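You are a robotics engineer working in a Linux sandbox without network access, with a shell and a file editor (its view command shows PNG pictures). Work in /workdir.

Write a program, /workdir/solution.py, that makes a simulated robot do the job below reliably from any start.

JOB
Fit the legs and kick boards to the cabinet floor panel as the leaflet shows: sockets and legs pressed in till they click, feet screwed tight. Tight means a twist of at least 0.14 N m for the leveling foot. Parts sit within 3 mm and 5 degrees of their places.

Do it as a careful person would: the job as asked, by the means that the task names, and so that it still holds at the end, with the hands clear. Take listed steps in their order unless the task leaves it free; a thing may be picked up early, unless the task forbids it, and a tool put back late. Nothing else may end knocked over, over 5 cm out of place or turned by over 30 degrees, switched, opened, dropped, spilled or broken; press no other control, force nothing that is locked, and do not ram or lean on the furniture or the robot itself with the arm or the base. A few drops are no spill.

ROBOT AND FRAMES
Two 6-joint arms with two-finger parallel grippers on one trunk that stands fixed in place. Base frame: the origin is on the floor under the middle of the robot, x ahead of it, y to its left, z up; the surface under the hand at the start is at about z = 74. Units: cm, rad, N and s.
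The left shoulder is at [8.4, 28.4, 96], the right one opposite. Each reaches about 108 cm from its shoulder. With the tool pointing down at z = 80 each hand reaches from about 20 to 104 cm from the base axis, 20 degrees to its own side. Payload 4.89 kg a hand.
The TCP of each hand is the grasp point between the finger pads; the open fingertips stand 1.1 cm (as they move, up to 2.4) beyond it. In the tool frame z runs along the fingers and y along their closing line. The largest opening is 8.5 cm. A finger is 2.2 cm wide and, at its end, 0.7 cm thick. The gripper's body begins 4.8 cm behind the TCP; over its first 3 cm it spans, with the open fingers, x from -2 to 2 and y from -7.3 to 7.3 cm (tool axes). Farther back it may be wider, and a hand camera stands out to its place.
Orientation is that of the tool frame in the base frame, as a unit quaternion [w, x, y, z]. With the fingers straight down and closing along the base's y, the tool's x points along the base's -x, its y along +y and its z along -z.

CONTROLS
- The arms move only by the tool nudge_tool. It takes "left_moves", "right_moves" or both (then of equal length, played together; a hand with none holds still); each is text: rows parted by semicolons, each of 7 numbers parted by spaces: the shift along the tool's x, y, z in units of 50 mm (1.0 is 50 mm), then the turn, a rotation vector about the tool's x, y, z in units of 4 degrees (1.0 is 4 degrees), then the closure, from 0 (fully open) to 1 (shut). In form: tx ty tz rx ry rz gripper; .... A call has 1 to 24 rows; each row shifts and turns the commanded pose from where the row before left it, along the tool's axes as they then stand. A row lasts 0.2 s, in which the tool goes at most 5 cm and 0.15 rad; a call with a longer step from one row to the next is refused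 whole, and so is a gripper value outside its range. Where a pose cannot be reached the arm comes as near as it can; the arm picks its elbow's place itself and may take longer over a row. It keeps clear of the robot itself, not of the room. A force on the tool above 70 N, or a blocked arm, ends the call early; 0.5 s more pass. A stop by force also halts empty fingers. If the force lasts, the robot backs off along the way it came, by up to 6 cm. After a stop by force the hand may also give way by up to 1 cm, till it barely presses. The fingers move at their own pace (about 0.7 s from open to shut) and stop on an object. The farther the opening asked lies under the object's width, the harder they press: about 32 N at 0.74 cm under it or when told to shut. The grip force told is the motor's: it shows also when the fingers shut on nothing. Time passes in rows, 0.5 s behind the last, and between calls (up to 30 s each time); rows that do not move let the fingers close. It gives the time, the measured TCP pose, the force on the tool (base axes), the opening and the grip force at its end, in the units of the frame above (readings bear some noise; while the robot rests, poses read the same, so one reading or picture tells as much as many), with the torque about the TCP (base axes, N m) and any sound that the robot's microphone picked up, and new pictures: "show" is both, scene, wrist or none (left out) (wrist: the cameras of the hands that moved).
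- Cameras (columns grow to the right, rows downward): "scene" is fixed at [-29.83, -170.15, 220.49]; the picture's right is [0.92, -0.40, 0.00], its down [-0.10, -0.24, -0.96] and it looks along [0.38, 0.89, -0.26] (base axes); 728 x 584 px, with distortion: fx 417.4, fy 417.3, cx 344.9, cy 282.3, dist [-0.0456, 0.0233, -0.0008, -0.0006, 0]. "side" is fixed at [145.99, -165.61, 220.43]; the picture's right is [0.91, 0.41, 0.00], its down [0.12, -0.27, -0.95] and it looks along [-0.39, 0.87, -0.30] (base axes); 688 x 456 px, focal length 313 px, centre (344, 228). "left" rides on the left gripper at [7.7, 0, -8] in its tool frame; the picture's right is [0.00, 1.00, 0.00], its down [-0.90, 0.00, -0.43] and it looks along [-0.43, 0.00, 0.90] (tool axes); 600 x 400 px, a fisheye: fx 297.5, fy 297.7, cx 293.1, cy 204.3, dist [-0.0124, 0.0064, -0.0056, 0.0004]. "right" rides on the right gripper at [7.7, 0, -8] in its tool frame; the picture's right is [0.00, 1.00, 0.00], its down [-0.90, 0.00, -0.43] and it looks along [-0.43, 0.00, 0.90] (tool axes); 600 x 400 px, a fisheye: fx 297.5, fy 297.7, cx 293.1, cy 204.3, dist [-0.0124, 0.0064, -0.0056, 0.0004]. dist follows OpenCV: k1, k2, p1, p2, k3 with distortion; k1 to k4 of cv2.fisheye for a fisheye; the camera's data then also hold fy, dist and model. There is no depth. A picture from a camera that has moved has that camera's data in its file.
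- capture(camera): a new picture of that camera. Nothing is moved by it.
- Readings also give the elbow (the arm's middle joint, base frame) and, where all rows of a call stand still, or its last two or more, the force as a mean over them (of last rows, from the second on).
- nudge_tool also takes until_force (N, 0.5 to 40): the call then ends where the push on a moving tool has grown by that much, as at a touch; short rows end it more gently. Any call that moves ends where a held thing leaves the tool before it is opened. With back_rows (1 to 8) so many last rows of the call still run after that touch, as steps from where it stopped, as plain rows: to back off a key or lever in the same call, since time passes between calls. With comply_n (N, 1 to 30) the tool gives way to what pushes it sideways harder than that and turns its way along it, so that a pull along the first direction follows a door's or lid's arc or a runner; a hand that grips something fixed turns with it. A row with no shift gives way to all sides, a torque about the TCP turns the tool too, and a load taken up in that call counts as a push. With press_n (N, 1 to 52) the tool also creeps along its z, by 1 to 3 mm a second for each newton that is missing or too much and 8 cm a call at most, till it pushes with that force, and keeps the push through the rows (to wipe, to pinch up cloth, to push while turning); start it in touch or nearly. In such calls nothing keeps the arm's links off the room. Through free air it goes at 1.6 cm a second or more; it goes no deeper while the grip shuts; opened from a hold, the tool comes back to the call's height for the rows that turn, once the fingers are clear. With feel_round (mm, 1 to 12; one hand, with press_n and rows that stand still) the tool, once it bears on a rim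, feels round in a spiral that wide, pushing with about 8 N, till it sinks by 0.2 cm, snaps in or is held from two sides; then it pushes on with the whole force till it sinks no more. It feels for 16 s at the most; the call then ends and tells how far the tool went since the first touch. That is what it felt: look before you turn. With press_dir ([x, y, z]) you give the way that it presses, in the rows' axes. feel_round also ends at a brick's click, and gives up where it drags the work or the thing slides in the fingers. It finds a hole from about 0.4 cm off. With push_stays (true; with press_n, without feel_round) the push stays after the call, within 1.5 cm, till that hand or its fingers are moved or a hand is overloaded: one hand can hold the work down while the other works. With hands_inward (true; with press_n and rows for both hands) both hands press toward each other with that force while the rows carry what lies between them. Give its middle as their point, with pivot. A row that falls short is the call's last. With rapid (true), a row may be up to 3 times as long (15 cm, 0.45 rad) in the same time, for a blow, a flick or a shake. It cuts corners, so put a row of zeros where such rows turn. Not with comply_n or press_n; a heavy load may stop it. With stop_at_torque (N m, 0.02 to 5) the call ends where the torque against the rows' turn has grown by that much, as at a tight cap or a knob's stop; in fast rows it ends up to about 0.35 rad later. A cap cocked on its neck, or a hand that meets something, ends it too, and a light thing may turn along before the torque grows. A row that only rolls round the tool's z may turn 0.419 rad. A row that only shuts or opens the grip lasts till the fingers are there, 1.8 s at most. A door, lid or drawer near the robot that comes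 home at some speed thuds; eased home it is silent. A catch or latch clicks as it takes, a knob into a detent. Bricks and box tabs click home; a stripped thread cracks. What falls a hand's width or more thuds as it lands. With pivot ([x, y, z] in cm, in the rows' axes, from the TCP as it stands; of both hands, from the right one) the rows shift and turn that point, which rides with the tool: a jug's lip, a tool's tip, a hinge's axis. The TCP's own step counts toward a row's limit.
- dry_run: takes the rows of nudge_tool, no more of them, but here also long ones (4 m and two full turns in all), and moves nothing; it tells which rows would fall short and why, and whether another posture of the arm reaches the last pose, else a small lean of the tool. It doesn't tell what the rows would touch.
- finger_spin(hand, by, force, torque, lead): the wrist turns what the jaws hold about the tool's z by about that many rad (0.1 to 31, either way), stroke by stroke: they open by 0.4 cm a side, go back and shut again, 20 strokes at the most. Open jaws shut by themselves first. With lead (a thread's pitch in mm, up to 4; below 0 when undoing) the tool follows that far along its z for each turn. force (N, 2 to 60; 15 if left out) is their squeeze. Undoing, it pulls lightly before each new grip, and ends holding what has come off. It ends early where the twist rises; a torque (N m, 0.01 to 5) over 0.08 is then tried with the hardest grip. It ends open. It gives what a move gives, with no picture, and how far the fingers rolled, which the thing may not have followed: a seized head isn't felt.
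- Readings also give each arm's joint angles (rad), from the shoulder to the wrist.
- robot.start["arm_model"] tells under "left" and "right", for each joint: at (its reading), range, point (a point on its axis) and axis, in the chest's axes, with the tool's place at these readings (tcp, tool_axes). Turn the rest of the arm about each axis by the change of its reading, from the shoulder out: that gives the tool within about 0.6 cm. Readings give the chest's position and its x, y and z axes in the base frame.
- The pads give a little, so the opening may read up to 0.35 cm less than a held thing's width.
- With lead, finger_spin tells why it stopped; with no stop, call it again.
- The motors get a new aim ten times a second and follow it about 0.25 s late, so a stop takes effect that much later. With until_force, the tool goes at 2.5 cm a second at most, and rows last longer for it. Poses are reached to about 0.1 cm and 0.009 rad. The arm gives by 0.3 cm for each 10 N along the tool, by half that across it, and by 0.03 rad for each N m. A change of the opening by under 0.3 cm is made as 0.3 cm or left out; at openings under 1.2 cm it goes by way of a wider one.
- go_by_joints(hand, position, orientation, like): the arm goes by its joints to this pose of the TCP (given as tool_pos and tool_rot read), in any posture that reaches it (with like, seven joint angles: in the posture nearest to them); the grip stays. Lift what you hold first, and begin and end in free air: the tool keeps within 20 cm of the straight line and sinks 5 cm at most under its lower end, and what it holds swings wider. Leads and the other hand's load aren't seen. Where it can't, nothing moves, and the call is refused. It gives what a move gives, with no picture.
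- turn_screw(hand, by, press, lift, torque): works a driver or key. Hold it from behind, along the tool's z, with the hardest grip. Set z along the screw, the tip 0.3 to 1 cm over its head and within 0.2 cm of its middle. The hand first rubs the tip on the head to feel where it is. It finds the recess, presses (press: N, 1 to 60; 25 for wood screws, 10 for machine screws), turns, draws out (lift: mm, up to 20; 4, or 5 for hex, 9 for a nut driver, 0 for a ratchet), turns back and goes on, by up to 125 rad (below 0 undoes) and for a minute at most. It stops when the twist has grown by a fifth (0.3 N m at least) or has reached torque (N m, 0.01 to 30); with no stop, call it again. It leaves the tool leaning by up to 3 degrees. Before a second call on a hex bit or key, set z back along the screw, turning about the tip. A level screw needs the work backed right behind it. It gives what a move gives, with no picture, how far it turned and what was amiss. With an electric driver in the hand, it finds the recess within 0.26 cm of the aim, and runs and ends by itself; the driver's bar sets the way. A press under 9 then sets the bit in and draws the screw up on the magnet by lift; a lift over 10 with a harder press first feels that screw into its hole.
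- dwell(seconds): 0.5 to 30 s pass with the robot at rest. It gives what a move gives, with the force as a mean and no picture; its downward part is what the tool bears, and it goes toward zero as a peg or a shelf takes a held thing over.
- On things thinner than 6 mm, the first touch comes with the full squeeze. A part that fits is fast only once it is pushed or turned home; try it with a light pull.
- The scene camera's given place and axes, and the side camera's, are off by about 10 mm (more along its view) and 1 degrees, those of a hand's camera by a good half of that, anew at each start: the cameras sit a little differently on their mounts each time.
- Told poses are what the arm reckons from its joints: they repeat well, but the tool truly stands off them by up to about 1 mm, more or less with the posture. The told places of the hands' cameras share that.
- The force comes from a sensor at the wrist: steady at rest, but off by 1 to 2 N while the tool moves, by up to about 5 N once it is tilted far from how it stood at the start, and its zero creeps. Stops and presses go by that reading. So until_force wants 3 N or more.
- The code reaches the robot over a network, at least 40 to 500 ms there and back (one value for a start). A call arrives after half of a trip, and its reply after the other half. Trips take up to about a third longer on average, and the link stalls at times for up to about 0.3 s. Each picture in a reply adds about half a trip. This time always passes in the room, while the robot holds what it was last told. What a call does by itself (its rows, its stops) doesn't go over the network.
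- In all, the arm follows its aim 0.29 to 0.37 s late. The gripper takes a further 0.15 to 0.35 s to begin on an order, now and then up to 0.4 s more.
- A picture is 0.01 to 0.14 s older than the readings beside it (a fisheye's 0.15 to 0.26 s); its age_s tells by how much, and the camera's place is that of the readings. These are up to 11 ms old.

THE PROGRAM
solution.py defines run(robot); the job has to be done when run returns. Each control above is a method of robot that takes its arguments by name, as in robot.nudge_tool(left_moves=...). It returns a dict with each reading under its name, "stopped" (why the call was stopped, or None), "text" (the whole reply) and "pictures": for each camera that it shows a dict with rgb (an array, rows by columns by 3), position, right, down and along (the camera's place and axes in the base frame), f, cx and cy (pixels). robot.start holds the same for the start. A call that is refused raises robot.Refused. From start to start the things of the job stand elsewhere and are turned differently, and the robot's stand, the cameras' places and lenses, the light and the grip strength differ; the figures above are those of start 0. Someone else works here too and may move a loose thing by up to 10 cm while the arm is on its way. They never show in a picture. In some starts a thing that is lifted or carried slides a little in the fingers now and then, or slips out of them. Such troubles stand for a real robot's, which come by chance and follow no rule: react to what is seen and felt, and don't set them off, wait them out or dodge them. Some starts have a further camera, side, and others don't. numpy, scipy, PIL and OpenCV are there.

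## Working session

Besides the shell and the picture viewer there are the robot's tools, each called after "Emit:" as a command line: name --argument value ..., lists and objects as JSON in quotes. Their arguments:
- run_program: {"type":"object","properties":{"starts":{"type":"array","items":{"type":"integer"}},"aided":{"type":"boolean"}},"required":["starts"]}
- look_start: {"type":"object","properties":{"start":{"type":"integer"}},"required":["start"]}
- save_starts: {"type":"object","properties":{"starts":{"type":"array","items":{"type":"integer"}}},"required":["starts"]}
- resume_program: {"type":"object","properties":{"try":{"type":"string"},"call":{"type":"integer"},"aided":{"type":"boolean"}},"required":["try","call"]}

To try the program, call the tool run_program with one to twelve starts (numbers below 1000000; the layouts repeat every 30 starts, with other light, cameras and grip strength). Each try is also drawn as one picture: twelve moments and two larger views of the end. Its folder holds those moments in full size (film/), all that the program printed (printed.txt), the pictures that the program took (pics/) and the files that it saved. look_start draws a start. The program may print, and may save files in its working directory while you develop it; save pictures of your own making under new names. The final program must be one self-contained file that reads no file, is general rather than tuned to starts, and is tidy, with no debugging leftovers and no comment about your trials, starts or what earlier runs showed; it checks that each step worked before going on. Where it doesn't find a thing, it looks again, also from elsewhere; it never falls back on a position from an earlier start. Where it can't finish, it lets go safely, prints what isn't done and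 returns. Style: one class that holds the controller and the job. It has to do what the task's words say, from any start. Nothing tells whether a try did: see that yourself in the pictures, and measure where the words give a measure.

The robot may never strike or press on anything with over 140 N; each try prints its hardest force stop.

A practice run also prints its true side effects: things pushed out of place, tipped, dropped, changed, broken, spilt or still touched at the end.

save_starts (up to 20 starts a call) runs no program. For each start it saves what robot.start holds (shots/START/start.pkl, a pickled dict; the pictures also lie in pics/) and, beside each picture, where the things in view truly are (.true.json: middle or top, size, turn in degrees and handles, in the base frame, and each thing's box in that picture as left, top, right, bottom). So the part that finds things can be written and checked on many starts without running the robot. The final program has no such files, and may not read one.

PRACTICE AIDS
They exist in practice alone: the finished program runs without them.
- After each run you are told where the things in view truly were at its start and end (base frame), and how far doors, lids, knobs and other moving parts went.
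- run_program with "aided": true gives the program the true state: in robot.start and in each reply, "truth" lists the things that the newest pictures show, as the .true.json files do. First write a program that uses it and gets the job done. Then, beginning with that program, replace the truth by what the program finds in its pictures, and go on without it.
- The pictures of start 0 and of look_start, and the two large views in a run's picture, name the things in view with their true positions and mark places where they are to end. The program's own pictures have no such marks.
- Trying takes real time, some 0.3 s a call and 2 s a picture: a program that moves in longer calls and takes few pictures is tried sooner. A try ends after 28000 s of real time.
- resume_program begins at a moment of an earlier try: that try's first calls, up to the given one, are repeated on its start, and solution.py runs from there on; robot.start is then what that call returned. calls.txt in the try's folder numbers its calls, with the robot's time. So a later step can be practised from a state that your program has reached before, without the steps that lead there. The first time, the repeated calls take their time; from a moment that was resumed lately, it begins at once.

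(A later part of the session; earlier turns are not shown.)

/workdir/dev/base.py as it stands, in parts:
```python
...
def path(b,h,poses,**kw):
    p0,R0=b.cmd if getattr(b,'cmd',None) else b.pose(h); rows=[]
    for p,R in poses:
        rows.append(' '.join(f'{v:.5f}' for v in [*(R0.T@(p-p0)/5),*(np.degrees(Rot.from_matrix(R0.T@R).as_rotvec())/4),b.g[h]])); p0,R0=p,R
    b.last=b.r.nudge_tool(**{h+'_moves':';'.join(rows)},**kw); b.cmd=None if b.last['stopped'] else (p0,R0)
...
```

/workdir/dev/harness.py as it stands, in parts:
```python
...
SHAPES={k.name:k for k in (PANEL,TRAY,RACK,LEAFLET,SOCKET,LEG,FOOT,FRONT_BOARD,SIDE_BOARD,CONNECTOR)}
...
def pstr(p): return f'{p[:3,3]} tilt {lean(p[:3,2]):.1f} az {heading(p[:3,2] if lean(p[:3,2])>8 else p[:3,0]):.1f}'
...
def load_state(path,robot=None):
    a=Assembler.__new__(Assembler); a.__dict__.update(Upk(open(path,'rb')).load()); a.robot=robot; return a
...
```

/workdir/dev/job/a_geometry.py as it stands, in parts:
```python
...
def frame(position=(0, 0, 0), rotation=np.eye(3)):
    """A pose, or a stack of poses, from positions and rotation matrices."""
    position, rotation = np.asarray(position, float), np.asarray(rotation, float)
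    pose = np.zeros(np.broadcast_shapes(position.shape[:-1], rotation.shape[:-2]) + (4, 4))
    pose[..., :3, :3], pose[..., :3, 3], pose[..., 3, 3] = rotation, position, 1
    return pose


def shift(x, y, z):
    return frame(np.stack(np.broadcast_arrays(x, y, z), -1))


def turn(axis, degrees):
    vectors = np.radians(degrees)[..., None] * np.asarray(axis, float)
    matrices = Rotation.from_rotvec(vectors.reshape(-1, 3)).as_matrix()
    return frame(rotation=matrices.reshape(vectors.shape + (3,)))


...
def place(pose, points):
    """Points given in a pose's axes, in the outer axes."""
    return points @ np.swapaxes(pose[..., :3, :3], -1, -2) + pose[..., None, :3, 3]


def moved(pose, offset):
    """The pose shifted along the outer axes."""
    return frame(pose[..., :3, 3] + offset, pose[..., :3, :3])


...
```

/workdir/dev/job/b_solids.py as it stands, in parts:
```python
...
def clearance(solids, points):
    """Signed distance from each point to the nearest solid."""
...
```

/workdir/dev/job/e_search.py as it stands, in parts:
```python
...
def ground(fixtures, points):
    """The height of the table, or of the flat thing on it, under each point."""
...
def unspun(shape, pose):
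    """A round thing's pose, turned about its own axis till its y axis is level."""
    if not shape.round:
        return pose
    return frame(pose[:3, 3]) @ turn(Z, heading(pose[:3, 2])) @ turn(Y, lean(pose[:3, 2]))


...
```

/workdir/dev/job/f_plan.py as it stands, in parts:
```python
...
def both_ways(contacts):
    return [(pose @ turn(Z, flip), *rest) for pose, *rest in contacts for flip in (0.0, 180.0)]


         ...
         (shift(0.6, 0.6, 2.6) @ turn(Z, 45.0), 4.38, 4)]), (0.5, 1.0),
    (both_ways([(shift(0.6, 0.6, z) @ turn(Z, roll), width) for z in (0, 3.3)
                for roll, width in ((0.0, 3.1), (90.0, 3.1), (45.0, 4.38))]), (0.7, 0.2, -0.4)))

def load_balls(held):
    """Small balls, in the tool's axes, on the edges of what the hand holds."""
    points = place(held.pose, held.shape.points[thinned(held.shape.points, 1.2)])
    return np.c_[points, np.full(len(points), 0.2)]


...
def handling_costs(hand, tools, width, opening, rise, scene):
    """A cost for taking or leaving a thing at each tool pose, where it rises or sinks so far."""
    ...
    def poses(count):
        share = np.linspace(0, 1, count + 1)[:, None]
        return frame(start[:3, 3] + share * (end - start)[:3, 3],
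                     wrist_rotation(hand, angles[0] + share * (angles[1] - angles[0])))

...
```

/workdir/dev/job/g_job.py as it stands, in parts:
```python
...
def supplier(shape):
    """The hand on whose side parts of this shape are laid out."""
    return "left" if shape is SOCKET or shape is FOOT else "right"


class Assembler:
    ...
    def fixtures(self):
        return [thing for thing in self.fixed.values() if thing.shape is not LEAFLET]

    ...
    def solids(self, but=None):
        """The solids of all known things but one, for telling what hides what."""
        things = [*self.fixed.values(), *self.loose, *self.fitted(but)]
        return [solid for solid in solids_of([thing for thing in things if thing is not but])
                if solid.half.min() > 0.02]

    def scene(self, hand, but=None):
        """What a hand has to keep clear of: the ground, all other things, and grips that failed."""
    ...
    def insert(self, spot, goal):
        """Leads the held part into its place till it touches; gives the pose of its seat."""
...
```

```bash
cd /workdir && cat > dev/t24.py <<'E'
import sys; sys.path.insert(0,'/workdir/dev')
from top import *
f,name,N=sys.argv[1],sys.argv[2],int(sys.argv[3]); sh=SHAPES[name]; lo,hi=eval(sys.argv[4]); rests=eval(sys.argv[5])
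a=load_state(f); a.loose=[t for t in a.loose if t.shape is not sh]
if '33' in f: a.fixed['leaflet'].pose=moved(a.fixed['leaflet'].pose,np.array([2,-14.5,0]))
rng=np.random.default_rng(1); bad=[]; mk=[]; n=0; sol=a.solids()
def grippable(t):
    G=sh.grips
    for i in np.argsort(G.shallow+(np.arange(len(G.shallow))*7919%13)*.01):
        for hand in (('right','left') if t.pose[1,3]<10 else ('left','right')):
            if hand!=supplier(sh) and abs(t.pose[1,3]+8)>25: continue
            if np.isfinite(handling_costs(hand,t.pose@sh.twins@G.poses[i],G.widths[i],G.widths[i]+1,LIFT,SC[hand])).any(): return G.shallow[i]
    return None
SC={h:a.scene(h) for h in SIDE}
while n<N:
    xy=rng.uniform(lo,hi); p=np.r_[xy,0]; p[2]=ground(a.fixtures(),p[None])[0]
    pose=unspun(sh,frame(p)@turn(Z,rng.uniform(0,360))@sh.rests[rng.choice(rests)])
    if clearance(sol,place(pose,sh.points)).min()<-.03: continue
    n+=1; g=grippable(Record(shape=sh,pose=pose))
    if g is None: bad.append(pose)
    elif g>3: mk.append(pose)
print(name,'n',n,'makeshift',len(mk),'bad',len(bad))
for p in bad: print('  ',pstr(p))
pickle.dump(bad,open(f'/tmp/bad_{name}.pkl','wb'))
E
(time python3 dev/t24.py runs/016_start42/st_0321_leg.pkl leg 150 "(56,-58),(100,10)" "[1]" > /tmp/o1 2>&1 &
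python3 dev/t24.py runs/016_start33/st_0330_connector.pkl connector 150 "(60,-58),(108,-15)" "[0,1,2,3]" > /tmp/o2 2>&1; wait); cat /tmp/o1 /tmp/o2
```

```text
leg n 150 makeshift 10 bad 1
   [ 81.1  -47.22  76.78] tilt 90.0 az -17.3
connector n 150 makeshift 0 bad 11
   [101.05 -20.96  76.15] tilt 90.0 az -44.4
   [101.63 -30.82  76.15] tilt 90.0 az -68.3
   [ 71.13 -21.83  77.95] tilt 90.0 az 140.4
   [107.95 -46.73  76.15] tilt 90.0 az -54.3
   [102.8  -39.97  76.15] tilt 90.0 az 95.4
   [104.24 -17.79  76.19] tilt 90.0 az -147.7
   [105.89 -54.4   76.19] tilt 90.0 az 113.5
   [104.37 -54.94  74.95] tilt 90.0 az 56.2
   [102.48 -25.48  74.95] tilt 90.0 az -28.1
   [101.38 -42.06  74.95] tilt 90.0 az -104.5
   [105.89 -49.61  74.95] tilt 90.0 az 113.8
real	1m11.216s
user	1m10.367s
sys	0m0.284s
```

```bash
cd /workdir && python3 - <<'E'
p='dev/job/f_plan.py'; s=open(p).read()
old=s[s.index('    (both_ways([(shift(0.6, 0.6, z)'):s.index('def load_balls')]
new='''    (both_ways([(shift(0.6, 0.6, z) @ turn(Z, roll + askew), max(width, 3.55) if askew else width)
                for z, askew in ((0, 0), (3.3, 0), (1.5, 14), (1.5, -14))
                for roll, width in ((0.0, 3.1), (90.0, 3.1), (45.0, 4.3))]), (0.7, 0.0)))


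'''
s=s.replace(old,new)
open(p,'w').write(s)
E
(python3 dev/t24.py runs/016_start58/st_0036_socket.pkl socket 100 "(56,5),(100,50)" "[0,1,2]" > /tmp/o1 2>&1;python3 dev/t24.py runs/016_start33/st_0330_connector.pkl foot 100 "(56,-25),(100,40)" "[0,1,2,3]" >> /tmp/o1 2>&1) &
cd /workdir; python3 dev/t24.py runs/016_start33/st_0330_connector.pkl connector 150 "(60,-58),(108,-15)" "[0,1,2,3]" > /tmp/o2 2>&1; wait; cat /tmp/o1 /tmp/o2
```

```text
socket n 100 makeshift 0 bad 33
   [78.52 47.77 75.78] tilt 180.0 az 51.9
   [69.72 24.05 78.18] tilt 180.0 az -62.0
   [68.34 26.83 78.18] tilt 180.0 az -6.9
   [96.36  6.78 75.78] tilt 180.0 az -169.7
   [71.04 29.47 78.18] tilt 180.0 az 70.7
   [72.06 25.18 78.18] tilt 180.0 az 132.4
   [64.85 49.47 75.78] tilt 180.0 az -87.0
   [60.09 48.34 75.78] tilt 180.0 az -88.8
   [83.38 10.25 77.58] tilt 180.0 az 40.7
   [96.27 35.16 75.78] tilt 180.0 az -110.6
   [84.41 47.61 75.78] tilt 180.0 az 125.8
   [58.88 12.48 75.78] tilt 180.0 az 99.8
   [81.33 48.5  76.49] tilt 106.0 az 164.9
   [63.82 33.21 78.18] tilt 180.0 az 70.8
   [68.23 46.07 75.78] tilt 180.0 az -174.5
   [58.27 42.24 75.78] tilt 180.0 az -67.4
   [85.73 14.18 77.58] tilt 180.0 az 127.2
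   [91.75 49.08 75.78] tilt 180.0 az 71.1
   [68.61 47.62 75.78] tilt 180.0 az -13.8
   [57.7   9.13 75.78] tilt 180.0 az 75.6
   [69.57 28.11 78.18] tilt 180.0 az 93.9
   [71.89 29.92 78.18] tilt 180.0 az -26.7
   [68.66 48.33 75.78] tilt 180.0 az 95.1
   [98.43 39.32 75.78] tilt 180.0 az -104.6
   [95.77  9.39 75.78] tilt 180.0 az 135.5
   [95.23 23.87 76.49] tilt 106.0 az 95.4
   [90.22 46.83 76.49] tilt 106.0 az -45.5
   [59.7  19.07 75.78] tilt 180.0 az 91.9
   [71.8   8.92 77.58] tilt 180.0 az 133.4
   [88.06 10.88 77.58] tilt 180.0 az 117.5
   [98.5  49.66 75.78] tilt 180.0 az 15.3
   [78.78 10.79 77.58] tilt 180.0 az -171.0
   [94.32 22.27 76.49] tilt 106.0 az -178.6
foot n 100 makeshift 0 bad 26
   [74.   10.72 78.25] tilt 180.0 az 9.9
   [87.89 10.18 78.25] tilt 180.0 az 99.7
   [92.06 19.41 78.25] tilt 180.0 az -76.6
   [62.62  6.34 75.85] tilt 180.0 az -37.9
   [66.7  -8.3  75.85] tilt 180.0 az 26.3
   [61.48 22.68 75.85] tilt 180.0 az 67.6
   [64.85 39.23 75.85] tilt 180.0 az -87.0
   [68.56 23.63 78.25] tilt 180.0 az 159.4
   [65.21 33.83 75.85] tilt 180.0 az 6.1
   [99.96 -7.96 76.41] tilt 90.0 az -54.3
   [79.29 14.75 78.25] tilt 180.0 az 12.2
   [91.05 18.65 78.25] tilt 180.0 az -55.8
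   [60.09 37.61 75.85] tilt 180.0 az -88.8
   [ 58.88 -14.2   75.85] tilt 180.0 az 99.8
   [81.33 37.83 76.41] tilt 90.0 az 164.9
   [ 99.28 -24.82  76.41] tilt 90.0 az 131.7
   [63.82 15.75 75.85] tilt 180.0 az 70.8
   [58.27 28.79 75.85] tilt 180.0 az -67.4
   [91.75 38.67 75.85] tilt 180.0 az 71.1
   [ 57.7  -19.04  75.85] tilt 180.0 az 75.6
   [87.96 31.42 78.25] tilt 180.0 az 17.8
   [62.92 24.22 75.85] tilt 180.0 az 112.5
   [61.96 26.47 75.85] tilt 180.0 az -116.9
   [70.38 21.61 78.25] tilt 180.0 az 115.2
   [62.07  2.57 75.85] tilt 180.0 az -167.4
   [98.5  39.51 75.85] tilt 180.0 az 15.3
connector n 150 makeshift 7 bad 4
   [101.05 -20.96  76.15] tilt 90.0 az -44.4
   [ 71.13 -21.83  77.95] tilt 90.0 az 140.4
   [107.95 -46.73  76.15] tilt 90.0 az -54.3
   [104.24 -17.79  76.19] tilt 90.0 az -147.7
```

```bash
cd /workdir && grep -nE 'TROUBLE|inspect|part |pop|LOST|missing|found| foot \[' runs/016_start35/log.txt | cut -c1-230 | head -70
```

```text
13:[  36  101.4    76]       foot [77.27 40.09 76.5 ] tilt 0.0 az 70.0 0.7
14:[  36  101.4    76]       foot [87.27 31.62 76.49] tilt 0.0 az 25.3 0.7
15:[  36  101.4    76]       foot [77.28 31.6  76.5 ] tilt 0.0 az -25.7 0.69
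20:[  52  160.1    90]    found foot [87.27 31.56 78.62] tilt 175.8 az 75.4 0.61
21:[  52  160.1    90] missing {}
79:[ 143  393.5    96] inspect leg [ 69.25 -20.75  76.79] tilt 89.9 az -165.3 0.7 moved [0.09 0.2 ] | truth d [ 0.05 -0.05 -0.01] yaw -75.0 tilt 90
93:[ 168  461.9   100] inspect leg [ 60.09 -20.8   76.8 ] tilt 90.0 az 169.0 0.66 moved [  0.09 179.2 ] | truth d [-0.01 -0.   -0.  ] yaw -103.0 tilt 90
135:[ 251  640.7   109] inspect leg [ 81.45 -19.67  76.8 ] tilt 90.0 az 153.4 0.73 moved [  0.05 179.82] | truth d [ 0.05  0.03 -0.  ] yaw -117.0 tilt 90
138:[ 254  650.8   110] TROUBLE the leg is not where it was
141:[ 272  689.7   133]    found front board [ 75.77 -33.61  79.29] tilt 0.1 az 5.8 0.69
142:[ 272  689.7   133]    found side board [ 76.93 -42.33  79.32] tilt 0.2 az 5.7 0.66
143:[ 272  689.7   178]    found leg [ 72.62 -24.94  76.81] tilt 90.1 az -133.3 0.77
144:[ 272  689.7   178]    found connector [ 89.62 -21.78  79.29] tilt 0.1 az 46.0 0.61
150:[ 272  689.7   178] missing {}
152:[ 277  730.9   182] inspect leg [ 72.62 -24.96  76.8 ] tilt 90.0 az -133.7 0.74 moved [0.03 0.32] | truth d [ 0.02 -0.06 -0.  ] yaw 136.0 tilt 90
218:[ 389  967.6   196] inspect connector [ 89.59 -21.82  79.28] tilt 0.0 az 44.6 0.62 moved [0.05 1.44] | truth d [ 0.1   0.03 -0.02] yaw -44.0 tilt 0
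231:[ 410 1015.0   198]   part connector 0.5858378538974733 [0.53 0.55 0.5  0.34 0.31 0.29 0.2  0.23 0.21 0.13 0.12 0.13 0.1  0.17] [-0.03  0.11  0.59] tilt 1.0 az -0.3
239:[ 418 1035.7   199]   part connector 0.2695003191736731 [0.54 0.5  0.47 0.36 0.35 0.29 0.21 0.18 0.19 0.11 0.12 0.14 0.09 0.17] [0.04 0.09 0.27] tilt 1.4 az -0.3
240:[ 418 1035.7   199] TROUBLE the connector is not home
243:[ 420 1038.7   200]   part connector 0.28016006588508446 [0.55 0.54 0.49 0.37 0.34 0.28 0.21 0.23 0.22 0.14 0.12 0.14 0.12 0.19] [0.02 0.06 0.28] tilt 1.2 az -0.4
251:[ 428 1058.9   201]   part connector 0.2009161806988402 [0.59 0.52 0.5  0.34 0.28 0.31 0.18 0.19 0.2  0.14 0.12 0.15 0.08 0.17] [0.08 0.09 0.2 ] tilt 1.2 az -0.6
252:[ 428 1058.9   201] TROUBLE the connector is not home
255:[ 430 1061.8   203]   part connector 0.21477311804845556 [0.53 0.51 0.53 0.34 0.32 0.29 0.19 0.19 0.2  0.13 0.13 0.15 0.1  0.2 ] [0.06 0.06 0.21] tilt 1.6 az -0.3
263:[ 438 1081.5   204]   part connector 0.22932167433124562 [0.56 0.54 0.51 0.38 0.35 0.3  0.21 0.23 0.19 0.16 0.15 0.17 0.09 0.17] [0.04 0.06 0.23] tilt 1.7 az -0.2
264:[ 438 1081.5   204] TROUBLE the connector is not home
267:[ 440 1084.5   205]   part connector 0.1961428675554231 [0.59 0.53 0.46 0.34 0.27 0.29 0.18 0.17 0.17 0.12 0.09 0.15 0.1  0.2 ] [0.05 0.09 0.2 ] tilt 1.0 az -0.5
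275:[ 448 1104.4   206]   part connector 0.19919811703836388 [0.6  0.54 0.53 0.4  0.33 0.32 0.21 0.25 0.22 0.16 0.13 0.15 0.11 0.17] [0.07 0.08 0.2 ] tilt 1.2 az -0.5
276:[ 448 1104.4   206] ===== foot [ 8.5 -9.5]
277:[ 448 1104.4   206] plan right foot [77.28 31.6  76.5 ] tilt 0.0 az -25.7 cost 3.7 final True open 6.8 lean 30->30 cam [ -2.95 -11.02   5.46] tcp [-0.19 -0.72  2.39] goal [92.12 -7.6  84.87] (0.3s)
300:[ 549 1326.7   208] ===== foot [8.5 9.5]
301:[ 549 1326.7   208] plan left foot [77.27 40.09 76.5 ] tilt 0.0 az 70.0 cost 1.6 final True open 6.8 lean 10->10 cam [-2.38  8.87  8.81] tcp [-0.05  0.2   2.27] goal [91.7  11.43 84.87] (0.4s)
320:[ 619 1515.6   209] ===== foot [-8.5 -9.5]
321:[ 619 1515.6   215] TROUBLE no foot can be gripped where it lies
322:[ 619 1515.6   215] ===== foot [-8.5 -9.5]
324:[ 635 1556.3   239]    found foot [87.26 31.63 76.49] tilt 0.0 az 15.8 0.7
325:[ 635 1556.3   239]    found foot [60.34 39.77 75.92] tilt 0.0 az 59.7 0.43
327:[ 635 1556.3   239]       foot [87.26 31.63 76.49] tilt 0.0 az 15.8 0.7
328:[ 635 1556.3   239]       foot [60.34 39.77 75.92] tilt 0.0 az 59.7 0.43
329:[ 639 1581.6   241] inspect foot [60.4  39.83 75.97] tilt 0.1 az 11.1 0.65 moved [ 0.09 48.52] | truth d [ 0.1  -0.07  0.07] yaw 145.0 tilt 0
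330:[ 639 1581.6   241] missing {}
331:[ 639 1581.6   242] plan left foot [87.26 31.63 76.49] tilt 0.0 az 15.8 cost 0.6 final True open 6.8 lean 0->0 cam [-5.44 -5.44 10.29] tcp [0.   0.   2.29] goal [75.1  -8.26 84.81] (0.2s)
346:[ 690 1723.4   243] ===== foot [-8.5  9.5]
347:[ 690 1723.4   243] plan left foot [60.4  39.83 75.97] tilt 0.1 az 11.1 cost 0.6 final True open 6.8 lean 0->0 cam [-6.67  3.85 10.29] tcp [0.   0.   2.29] goal [74.64 10.76 84.85] (0.1s)
```

```bash
cd /workdir && sed -n '219,275p' runs/016_start35/log.txt | cut -c1-210; for s in 37 45 48; do echo $s; awk '/===== connector/{f=1} /===== foot/{f=0} f' runs/016_start$s/log.txt | grep -E 'part |sink .* (12|20) |release|TROUBLE' | cut -c1-200; done
```

```text
[ 389  967.6   196] plan right connector [ 89.59 -21.82  79.28] tilt 0.0 az 44.6 cost 0.2 final True open 5.1 lean 0->0 cam [-7.7  0.6 11.9] tcp [0.  0.6 3.9] goal [ 71.46 -11.82  83.95] (0.0s)
[ 394  982.9   196] take [ 89.64 -21.71  79.27] tilt 0.5 az 46.3 moved [0.12 1.75] score [0.46] gap 3.04 44.1 F [ 0.3 -0.6  1.1] | truth d [ 0.13  0.14 -0.02] yaw -44.0 tilt 0
[ 398  989.8   196]   held d [ 0.05 -0.02  0.01] [0.66 0.23 0.03] score 0.57 0.57 | truth d [ 0.08 -0.   -0.05] yaw -88.0 tilt 1
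[ 398  989.8   197]   panel d [-0.01 -0.01 -0.03] [ 0.01 -0.    0.08] score 0.59 | truth d [ 0.06 -0.06  0.06] yaw -89.0 tilt 0
[ 398  989.8   197]   boards offset [ 0.06 -0.01  0.  ]
[ 404 1002.2   197]   sink 0.96 4 free r p [ 71.52 -11.25  91.25] F [ 0.5 -0.3  0.8] T [0.04 0.05 0.02] gap 3.04 
[ 404 1002.2   197] enter True -0.69 lined [-0.05  0.07  0.01] [ 0.01 -0.25  0.09]
[ 405 1006.1   197]   sink 2.87 5 free r p [ 71.58 -11.19  88.24] F [ 0.7 -0.7  0.2] T [0.07 0.09 0.03] gap 3.04 
[ 406 1008.7   197]   sink 0.46 5 free r p [ 71.6  -11.16  87.61] F [ 0.6 -0.6  0.5] T [0.06 0.09 0.03] gap 3.04 
[ 406 1008.7   197]   release at 3.83
[ 408 1012.7   197] secure False
[ 410 1015.0   197]   panel d [-0.03  0.01  0.  ] [-0.   -0.02 -0.04] score 0.61 | truth d [ 0.03 -0.05  0.06] yaw -89.0 tilt 0
[ 410 1015.0   198]   part connector 0.5858378538974733 [0.53 0.55 0.5  0.34 0.31 0.29 0.2  0.23 0.21 0.13 0.12 0.13 0.1  0.17] [-0.03  0.11  0.59] tilt 1.0 az -0.3
[ 411 1019.5   198]   row err [0.06 0.21] r p [ 70.95 -12.15  90.17] F [0.1 0.1 0.2] T [0.02 0.03 0.03] gap 8.5 
[ 412 1021.8   198]   row err [0.06 0.21] r p [ 70.95 -12.15  90.17] F [ 0.  -0.1  0.3] T [0.05 0.   0.02] gap 0.0 
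[ 413 1025.7   198]   row STOP err [0.3 0.3] r p [ 70.95 -12.13  86.53] F [0.1 0.  1.2] T [0.03 0.   0.02] gap 0.0 in row 16 (right hand): force; 's line, as far along as the to
[ 414 1028.0   198]   sink 0.30 12 stop r p [ 70.95 -12.13  86.53] F [0.5 0.  0.9] T [0.01 0.02 0.02] gap 0.0 in row 8 (right hand): force; 's line, as far along as the too
[ 415 1031.0   198]   sink 0.30 20 stop r p [ 70.94 -12.13  86.53] F [0.1 0.3 2.6] T [0.04 0.03 0.01] gap 0.0 in row 11 (right hand): force; 's line, as far along as the to
[ 416 1032.8   198]   row err [0.08 0.  ] r p [ 70.95 -12.15  91.45] F [ 0.4 -0.1 -0.6] T [0.02 0.07 0.02] gap 0.0 
[ 417 1035.7   198]   row err [0.06 0.32] r p [ 70.19 -11.79  95.35] F [0.5 0.1 0.6] T [0.01 0.14 0.02] gap 8.5 
[ 418 1035.7   199]   part connector 0.2695003191736731 [0.54 0.5  0.47 0.36 0.35 0.29 0.21 0.18 0.19 0.11 0.12 0.14 0.09 0.17] [0.04 0.09 0.27] tilt 1.4 az -0.3
[ 418 1035.7   199] TROUBLE the connector is not home
[ 418 1035.7   199] ===== connector [-12.3 -13.3]
[ 420 1038.7   200]   panel d [-0.   -0.03  0.01] [-0.   -0.02 -0.01] score 0.60 | truth d [ 0.03 -0.08  0.07] yaw -89.0 tilt 0
[ 420 1038.7   200]   part connector 0.28016006588508446 [0.55 0.54 0.49 0.37 0.34 0.28 0.21 0.23 0.22 0.14 0.12 0.14 0.12 0.19] [0.02 0.06 0.28] tilt 1.2 az -0.4
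[ 421 1043.1   201]   row err [0.03 0.49] r p [ 70.91 -12.18  89.78] F [-0.4  0.   0.3] T [ 0.03 -0.05  0.02] gap 8.5 
[ 422 1045.1   201]   row err [0.03 0.49] r p [ 70.91 -12.17  89.78] F [-0.1  0.   0.4] T [ 0.02 -0.01  0.02] gap 0.0 
[ 423 1048.7   201]   row err [0.3  0.27] r p [ 70.89 -12.16  86.53] F [-1.5 -0.9  7.2] T [ 0.05 -0.04  0.03] gap 0.0 
[ 424 1051.2   201]   sink 0.30 12 stop r p [ 70.88 -12.17  86.54] F [ 0.2 -0.2  1.4] T [ 0.06 -0.03  0.01] gap 0.0 in row 9 (right hand): force; 's line, as far along as the too
[ 425 1054.2   201]   sink 0.31 20 stop r p [ 70.89 -12.16  86.54] F [-0.4 -0.2  1.3] T [ 0.03 -0.04  0.01] gap 0.0 in row 11 (right hand): force; 's line, as far along as the to
[ 426 1056.0   201]   row err [0.1 0. ] r p [ 70.91 -12.13  91.45] F [ 0.5  0.  -0.1] T [0.03 0.06 0.  ] gap 0.0 
[ 427 1058.9   201]   row err [0.04 0.26] r p [ 70.17 -11.82  95.35] F [ 0.4 -0.2  0.5] T [0.02 0.1  0.01] gap 8.47 
[ 428 1058.9   201]   part connector 0.2009161806988402 [0.59 0.52 0.5  0.34 0.28 0.31 0.18 0.19 0.2  0.14 0.12 0.15 0.08 0.17] [0.08 0.09 0.2 ] tilt 1.2 az -0.6
[ 428 1058.9   201] TROUBLE the connector is not home
[ 428 1058.9   201] ===== connector [-12.3 -13.3]
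[ 430 1061.8   202]   panel d [0.02 0.04 0.01] [-0.   -0.01  0.01] score 0.59 | truth d [ 0.05 -0.05  0.08] yaw -89.0 tilt 0
[ 430 1061.8   203]   part connector 0.21477311804845556 [0.53 0.51 0.53 0.34 0.32 0.29 0.19 0.19 0.2  0.13 0.13 0.15 0.1  0.2 ] [0.06 0.06 0.21] tilt 1.6 az -0.3
[ 431 1066.1   203]   row err [0.08 0.64] r p [ 70.9  -12.2   89.77] F [-0.4  0.3  0.6] T [-0.02 -0.07  0.03] gap 8.47 
[ 432 1067.9   203]   row err [0.08 0.64] r p [ 70.9  -12.2   89.77] F [-0.2  0.5  0.7] T [-0.05 -0.06  0.04] gap 0.0 
[ 433 1071.5   203]   row err [0.28 0.41] r p [ 70.99 -12.18  86.51] F [-1.1 -0.6  7.6] T [-0.01  0.02  0.05] gap 0.0 
[ 434 1073.8   203]   sink 0.27 12 stop r p [ 70.99 -12.18  86.52] F [0.6 0.1 1.6] T [0.04 0.02 0.03] gap 0.0 in row 8 (right hand): force; 's line, as far along as the too
[ 435 1076.8   203]   sink 0.28 20 free r p [ 71.   -12.18  86.51] F [-4.6 -2.3 20.2] T [0.05 0.01 0.04] gap 0.0 
[ 436 1078.6   203]   row err [0.89 0.36] r p [ 71.01 -12.18  90.62] F [-0.1  0.3 -0.2] T [-0.03  0.01  0.03] gap 0.0 
[ 437 1081.5   203]   row err [0.07 0.26] r p [ 70.09 -11.91  95.37] F [ 0.3 -0.1  0.1] T [0.04 0.08 0.01] gap 8.5 
[ 438 1081.5   204]   part connector 0.22932167433124562 [0.56 0.54 0.51 0.38 0.35 0.3  0.21 0.23 0.19 0.16 0.15 0.17 0.09 0.17] [0.04 0.06 0.23] tilt 1.7 az -0.2
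[ 438 1081.5   204] TROUBLE the connector is not home
[ 438 1081.5   204] ===== connector [-12.3 -13.3]
[ 440 1084.5   204]   panel d [-0.02 -0.03 -0.  ] [ 0.   -0.01  0.01] score 0.61 | truth d [ 0.03 -0.07  0.07] yaw -89.0 tilt 0
[ 440 1084.5   205]   part connector 0.1961428675554231 [0.59 0.53 0.46 0.34 0.27 0.29 0.18 0.17 0.17 0.12 0.09 0.15 0.1  0.2 ] [0.05 0.09 0.2 ] tilt 1.0 az -0.5
[ 441 1089.0   205]   row err [0.11 0.29] r p [ 70.95 -12.24  89.81] F [0.3 0.  1.2] T [0.05 0.02 0.  ] gap 8.5 
[ 442 1090.9   205]   row err [0.11 0.29] r p [ 70.95 -12.23  89.82] F [-0.1 -0.2  0.8] T [ 0.07 -0.03  0.01] gap 0.0 
[ 443 1094.6   205]   row err [0.3  0.35] r p [ 70.86 -12.14  86.52] F [-0.4 -2.3  8. ] T [-0.03  0.02  0.03] gap 0.0 
[ 444 1096.9   205]   sink 0.29 12 stop r p [ 70.84 -12.17  86.52] F [ 0.5 -0.1  2.1] T [ 0.02 -0.01  0.02] gap 0.0 in row 8 (right hand): force; 's line, as far along as the too
[ 445 1099.7   205]   sink 0.29 20 stop r p [ 70.87 -12.15  86.51] F [0.5 0.  2.1] T [0.06 0.   0.  ] gap 0.0 in row 11 (right hand): force; 's line, as far along as the to
[ 446 1101.6   205]   row err [0.02 0.16] r p [ 70.86 -12.14  91.49] F [-0.2  0.6 -0.1] T [-0.04 -0.02  0.04] gap 0.0 
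[ 447 1104.4   205]   row err [0.06 0.24] r p [ 70.18 -11.88  95.34] F [ 0.4 -0.2  0.7] T [0.07 0.12 0.  ] gap 8.5 
[ 448 1104.4   206]   part connector 0.19919811703836388 [0.6  0.54 0.53 0.4  0.33 0.32 0.21 0.25 0.22 0.16 0.13 0.15 0.11 0.17] [0.07 0.08 0.2 ] tilt 1.2 az -0.5
37
[ 292  709.4   113]   release at 3.88
[ 296  715.6   114]   part connector -0.05382309506636318 [0.6  0.47 0.33 0.36 0.38 0.35 0.24 0.27 0.24 0.19 0.15 0.17 0.14 0.22] [ 0.03  0.01 -0.05] tilt 0.3 az -0.2
[ 300  727.2   114]   sink 0.27 12 stop r p [ 67.36 -22.22  86.54] F [ 0.8 -0.3  1.4] T [0.02 0.04 0.02] gap 0.0 in row 8 (right hand): force; 's line, as far along as the too
[ 301  729.8   114]   sink 0.27 20 stop r p [ 67.37 -22.22  86.52] F [ 0.6 -0.7  1.5] T [0.08 0.01 0.01] gap 0.0 in row 10 (right hand): force; 's line, as far along as the to
[ 304  734.2   115]   part connector 0.03981433862580275 [0.61 0.55 0.35 0.37 0.38 0.34 0.25 0.23 0.2  0.18 0.15 0.22 0.13 0.2 ] [0.02 0.03 0.04] tilt 0.4 az 0.1
45
[ 297  715.6   106]   release at 3.83
[ 301  723.7   107]   part connector 4.9035622396331746e-05 [0.55 0.53 0.32 0.29 0.3  0.28 0.2  0.18 0.15 0.12 0.12 0.12 0.1  0.21] [-0.    0.01  0.  ] tilt 0.8 az 0.4
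[ 305  735.6   108]   sink 0.30 12 stop r p [ 75.98 -27.12  86.54] F [-1.2 -0.7  3.7] T [ 0.13 -0.04 -0.01] gap 0.0 in row 8 (right hand): force; 's line, as far along as the too
[ 306  738.7   108]   sink 0.31 20 free r p [ 75.94 -27.13  86.52] F [-4.9 -1.4 19.6] T [ 0.12 -0.01  0.  ] gap 0.0 
[ 309  743.2   108]   part connector 0.08346406374923276 [0.61 0.59 0.36 0.32 0.32 0.31 0.23 0.17 0.18 0.11 0.12 0.12 0.1  0.22] [-0.02 -0.01  0.08] tilt 0.7 az 0.2
48
[ 244  715.2   103] TROUBLE no connector is found
[ 266  810.6   154] TROUBLE no connector is found
[ 433 1212.4   212] TROUBLE the connector does not enter its place
[ 557 1544.3   276]   release at 3.88
[ 561 1552.5   277]   part connector 0.4827693188506714 [0.55 0.55 0.42 0.24 0.3  0.17 0.13 0.13 0.1  0.11 0.1  0.06 0.09 0.13] [-0.08 -0.03  0.48] tilt 0.3 az -0.1
[ 565 1567.9   278]   sink 0.22 12 free r p [ 71.32 -22.49  86.53] F [-2.3 -1.5 11.4] T [0.09 0.08 0.  ] gap 0.0 
[ 566 1571.0   278]   sink 0.21 20 free r p [ 71.27 -22.5   86.51] F [-4.8 -0.4 28.2] T [0.14 0.08 0.01] gap 0.0 
[ 569 1576.4   278]   part connector 0.48769858995657955 [0.6  0.61 0.34 0.34 0.3  0.26 0.18 0.21 0.15 0.16 0.12 0.07 0.08 0.13] [-0.11 -0.    0.49] tilt 0.5 az 0.1
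[ 569 1576.4   278] TROUBLE the connector is not home
[ 571 1580.0   280]   part connector 0.08207727997097436 [0.56 0.55 0.26 0.28 0.29 0.19 0.15 0.14 0.1  0.11 0.1  0.05 0.08 0.11] [ 0.02 -0.02  0.08] tilt 0.6 az -0.1
[ 575 1594.3   280]   sink 0.27 12 stop r p [ 71.22 -22.48  86.56] F [ 0.  -0.6  1.1] T [0.08 0.03 0.01] gap 0.0 in row 8 (right hand): force; 's line, as far along as the too
[ 576 1597.6   280]   sink 0.26 20 free r p [ 71.26 -22.47  86.56] F [-4.1 -1.9 17.3] T [0.11 0.06 0.02] gap 0.0 
[ 579 1603.0   280]   part connector 0.04311177024830215 [0.59 0.51 0.26 0.29 0.3  0.22 0.2  0.21 0.16 0.11 0.1  0.06 0.1  0.14] [ 0.03 -0.01  0.04] tilt 0.8 az 0.0
```

```bash
cd /workdir && awk '/===== connector/{f=1} /===== foot/{f=0} f' runs/016_start48/log.txt | grep -vE 'sink|row |panel d|foot|socket' | cut -c1-215 | head -75;  sed -n 1,24p runs/016_start48/log.txt | grep -E 'connector|missing|survey'; ls runs/016_start48/ov | awk -F_ '$1>240 && $1<560' | tr '\n' ' '
```

```text
[ 238  698.3    97] ===== connector [-12.3 -13.3]
[ 238  698.3    98] plan right connector [101.14 -31.5   77.94] tilt 47.8 az -3.4 cost 8.8 final False open 5.1 lean 22->20 cam [  0.6  -10.57  -6.66] tcp [ 0.6  -0.42 -2.16] goal [ 72.45 -30.63  77.36] (0.8s)
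[ 244  715.2   103] inspect connector [100.74 -32.44  78.66] tilt 42.2 az -1.1 0.36 moved [ 1.25 91.38] | truth d [ 0.37 -0.31  0.08] yaw -68.0 tilt 49
[ 244  715.2   103] TROUBLE no connector is found
[ 244  715.2   103] ===== connector [-12.3 -13.3]
[ 260  762.9   148]    found connector [101.1  -31.5   77.93] tilt 49.4 az -3.6 0.55
[ 260  762.9   148] survey right panel:0.76 rack:0.63 leaflet:0.70 tray:0.77
[ 260  762.9   148]       connector [101.1  -31.5   77.93] tilt 49.4 az -3.6 0.55
[ 260  762.9   148] missing {}
[ 260  762.9   149] plan right connector [101.1  -31.5   77.93] tilt 49.4 az -3.6 cost 8.8 final False open 5.1 lean 21->20 cam [  0.6  -11.37  -6.66] tcp [ 0.6  -1.22 -2.16] goal [ 72.45 -30.64  77.35] (0.9s)
[ 266  810.6   154] inspect connector [100.96 -31.26  78.41] tilt 49.0 az -3.9 0.35 moved [0.55 3.57] | truth d [ 0.56 -0.31 -0.29] yaw -68.0 tilt 49
[ 266  810.6   154] TROUBLE no connector is found
[ 266  810.6   154] ===== connector [-12.3 -13.3]
[ 282  859.8   197]    found connector [100.79 -32.44  78.29] tilt 50.3 az -2.0 0.63
[ 282  859.8   197] survey right panel:0.76 rack:0.62 leaflet:0.70 tray:0.77
[ 282  859.8   197]       connector [100.79 -32.44  78.29] tilt 50.3 az -2.0 0.63
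[ 282  859.8   197] missing {}
[ 282  859.8   197] plan right connector [100.79 -32.44  78.29] tilt 50.3 az -2.0 cost 7.1 final True open 5.1 lean 34->70 cam [-11.84   0.6   -1.29] tcp [-1.69  0.6   3.21] goal [ 71.65 -22.19  84.05] (0.1s)
[ 288  909.0   202] inspect connector [100.65 -32.45  78.59] tilt 49.5 az -3.6 0.51 moved [0.33 4.64] | truth d [ 0.05 -0.15  0.21] yaw -68.0 tilt 49
[ 288  909.0   202] plan right connector [100.65 -32.45  78.59] tilt 49.5 az -3.6 cost 6.1 final True open 5.1 lean 32->70 cam [-11.37   0.6   -1.46] tcp [-1.22  0.6   3.04] goal [ 71.65 -22.19  84.05] (0.0s)
[ 293  926.9   202] take [100.8  -32.36  78.49] tilt 49.2 az -3.4 moved [0.21 0.43] score [0.6] gap 3.09 30.7 F [-0.3  0.   1. ] | truth d [ 0.21 -0.05  0.21] yaw -75.0 tilt 49
[ 297  935.6   203]   held d [0.01 0.22 0.25] [-0.51 -4.24 -0.51] score 0.51 0.56 | truth d [0.27 0.21 0.26] yaw -91.0 tilt 0
[ 297  935.6   203]   boards offset [ 0.11  0.04 -0.  ]
[ 305  952.7   203] enter False 0.95 lined [0.   0.03 0.06] [-0.17  0.13 -0.3 ]
[ 308  956.6   203]   held d [-0.02 -0.01  0.03] [-0.1   0.42  0.02] score 0.64 0.64 | truth d [0.29 0.2  0.18] yaw -92.0 tilt 5
[ 308  956.6   204]   boards offset [-0.05 -0.01  0.  ]
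[ 316  973.5   204] enter False 0.99 lined [ 0.05 -0.02 -0.04] [ 0.43 -0.16 -0.03]
[ 319  977.4   204]   held d [-0.04  0.03  0.03] [-0.13  0.16  0.06] score 0.58 0.58 | truth d [0.31 0.19 0.17] yaw -92.0 tilt 4
[ 319  977.4   204]   boards offset [-0. -0.  0.]
[ 327  994.2   204] enter False 0.94 lined [ 0.06  0.07 -0.04] [-0.32  0.1  -0.24]
[ 333 1005.8   204] enter False 0.98 lined [-0.03 -0.01  0.02] [-0.22  0.1   0.23]
[ 339 1017.4   204] enter False 0.99 lined [ 0.01 -0.    0.02] [-0.15  0.35  0.14]
[ 345 1028.8   204] enter False 0.94 lined [-0.03 -0.04 -0.01] [-0.06  0.35  0.2 ]
[ 354 1056.7   210]   held d [ 0.03 -0.03 -0.03] [ 0.23  0.51 -0.11] score 0.63 0.64 | truth d [0.3  0.14 0.2 ] yaw -92.0 tilt 4
[ 354 1056.7   211]   boards offset [-0.   -0.01  0.  ]
[ 362 1073.7   211] enter False 0.99 lined [0.04 0.02 0.03] [-0.18  0.26  0.1 ]
[ 368 1085.4   211] enter False 0.93 lined [-0.04 -0.03  0.01] [-0.12 -0.16  0.01]
[ 374 1097.2   211] enter False 0.99 lined [-0.03  0.04  0.01] [-0.12 -0.16  0.01]
[ 380 1108.8   211] enter False 0.92 lined [-0.03  0.03 -0.04] [-0.12 -0.16  0.01]
[ 383 1112.7   211]   held d [ 0.02 -0.    0.02] [ 0.05  0.3  -0.02] score 0.62 0.64 | truth d [0.24 0.15 0.18] yaw -91.0 tilt 4
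[ 383 1112.7   211]   boards offset [-0.01 -0.01  0.  ]
[ 390 1127.8   211] enter False 0.99 lined [ 0.02  0.02 -0.05] [-0.11 -0.    0.  ]
[ 396 1139.4   212] enter False 0.97 lined [ 0.06  0.02 -0.09] [-0.05 -0.16 -0.09]
[ 400 1147.8   212] enter False 0.97 lined [-0.02 -0.02  0.04] [-0.05 -0.16 -0.09]
[ 404 1156.1   212] enter False 0.93 lined [-0.    0.02 -0.02] [-0.05 -0.   -0.09]
[ 407 1160.0   212]   held d [-0.04  0.03  0.01] [-0.02 -0.79  0.04] score 0.62 0.62 | truth d [0.29 0.2  0.18] yaw -91.0 tilt 3
[ 407 1160.0   212]   boards offset [-0. -0.  0.]
[ 415 1177.1   212] enter False 0.96 lined [-0.04  0.04 -0.01] [-0.41 -0.   -0.19]
[ 421 1188.7   212] enter False 0.94 lined [-0.09  0.04 -0.08] [-0.32 -0.01 -0.13]
[ 427 1200.5   212] enter False 0.95 lined [ 0.05 -0.   -0.  ] [-0.32 -0.01 -0.13]
[ 433 1212.4   212] enter False 0.94 lined [-0.01  0.   -0.  ] [-0.32  0.09 -0.13]
[ 433 1212.4   212] TROUBLE the connector does not enter its place
[ 442 1238.5   218]   held d [ 0.   -0.03 -0.04] [-0.3   3.9   0.32] score 0.53 0.70 | truth d [ 0.25 -0.24 -0.25] yaw 180.0 tilt 94
[ 446 1249.8   218] ===== connector [-12.3 -13.3]
[ 462 1293.0   262]    found connector [83.77 -4.9  77.97] tilt 90.0 az -90.4 0.7
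[ 462 1293.0   262] survey right panel:0.76 rack:0.63 leaflet:0.70 tray:0.77
[ 462 1293.0   262]       connector [83.77 -4.9  77.97] tilt 90.0 az -90.4 0.7
[ 462 1293.0   262] missing {}
[ 462 1293.0   262] plan right connector [83.77 -4.9  77.97] tilt 90.0 az -90.4 cost 4.9 final True open 5.1 lean 30->60 cam [-11.9    0.6    0.58] tcp [-1.12  0.6   3.25] goal [ 71.61 -22.23  84.07] (0.1s)
[ 467 1337.4   267] inspect connector [83.78 -4.78 77.99] tilt 90.0 az -90.7 0.61 moved [0.13 0.38] | truth d [0.08 0.01 0.09] yaw 180.0 tilt 90
[ 467 1337.4   268] plan right connector [83.78 -4.78 77.99] tilt 90.0 az -90.7 cost 4.8 final True open 5.1 lean 30->60 cam [-11.9    0.6    0.58] tcp [-1.12  0.6   3.25] goal [ 71.61 -22.23  84.07] (0.1s)
[ 472 1355.9   268] take [83.83 -4.93 77.93] tilt 90.0 az -89.8 moved [0.17 1.02] score [0.74] gap 3.03 31.0 F [-0.2 -1.1  0.8] | truth d [ 0.03 -0.23  0.03] yaw -179.0 tilt 90
[ 476 1366.9   268]   held d [-0.08  0.15  0.3 ] [ 1.03 -0.35  0.77] score 0.60 0.42 | truth d [0.43 0.14 0.12] yaw -90.0 tilt 0
[ 476 1366.9   269]   boards offset [ 0.08  0.   -0.  ]
[ 484 1384.0   269] enter False 0.98 lined [0.05 0.01 0.01] [-0.39 -0.15  0.13]
[ 487 1388.0   269]   held d [0.   0.   0.01] [ 0.27 -0.05 -0.14] score 0.60 0.60 | truth d [0.43 0.07 0.12] yaw -89.0 tilt 1
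[ 487 1388.0   269]   boards offset [-0.05 -0.    0.  ]
[ 495 1405.4   269] enter False 1.02 lined [-0.02  0.08 -0.02] [-0.26 -0.11 -0.06]
[ 498 1409.4   269]   held d [-0.01 -0.01 -0.01] [-0.    2.17 -0.07] score 0.63 0.62 | truth d [0.36 0.16 0.09] yaw -89.0 tilt 1
[ 498 1409.4   270]   boards offset [ 0.   -0.01  0.  ]
[ 506 1426.6   270] enter False 0.98 lined [-0.1  -0.03  0.03] [-0.29  0.   -0.1 ]
[ 512 1438.8   270] enter False 0.99 lined [-0.03  0.   -0.  ] [-0.13 -0.41 -0.14]
[ 518 1451.0   270] enter False 1.01 lined [ 0.04 -0.05 -0.02] [ 0.09 -0.09 -0.28]
[ 524 1463.1   270] enter False 0.99 lined [ 0.04 -0.02 -0.03] [-0.33 -0.25 -0.26]
[ 533 1490.5   276]   held d [-0.01 -0.01  0.05] [ 0.07  0.47 -0.02] score 0.61 0.61 | truth d [0.5  0.11 0.08] yaw -89.0 tilt 2
[  19   43.8    55] survey right panel:0.76 rack:0.33 leaflet:0.70
[  19   43.8    55]       connector [101.14 -31.5   77.94] tilt 47.8 az -3.4 0.55
[  36  115.8    81] survey left panel:0.76 rack:0.33 leaflet:0.70 tray:0.77
[  36  115.8    81] missing {}
0244_inspect.jpg 0250_aim.jpg 0266_inspect.jpg 0272_aim.jpg 0288_inspect.jpg 0293_take.jpg 0297_aim.jpg 0308_aim.jpg 0319_aim.jpg 0352_aim.jpg 0354_aim.jpg 0383_aim.jpg 0407_aim.jpg 0440_aim.jpg 0452_aim.jpg 0467_inspect.jpg 0472_take.jpg 0476_aim.jpg 0487_aim.jpg 0498_aim.jpg 0531_aim.jpg 0533_aim.jpg 
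```

```bash
cd /workdir && python3 - <<'E'
import cv2,numpy as np
L=[cv2.imread(f'runs/016_start48/ov/{n}.jpg') for n in ('0472_take','0487_aim','0308_aim','0288_inspect')]
cv2.imwrite('view/a.png',np.vstack([np.hstack([l[20:580,150:800] for l in L[:2]]),np.hstack([l[20:580,150:800] for l in L[2:]])]))
E
echo ok
```

```text
ok
```

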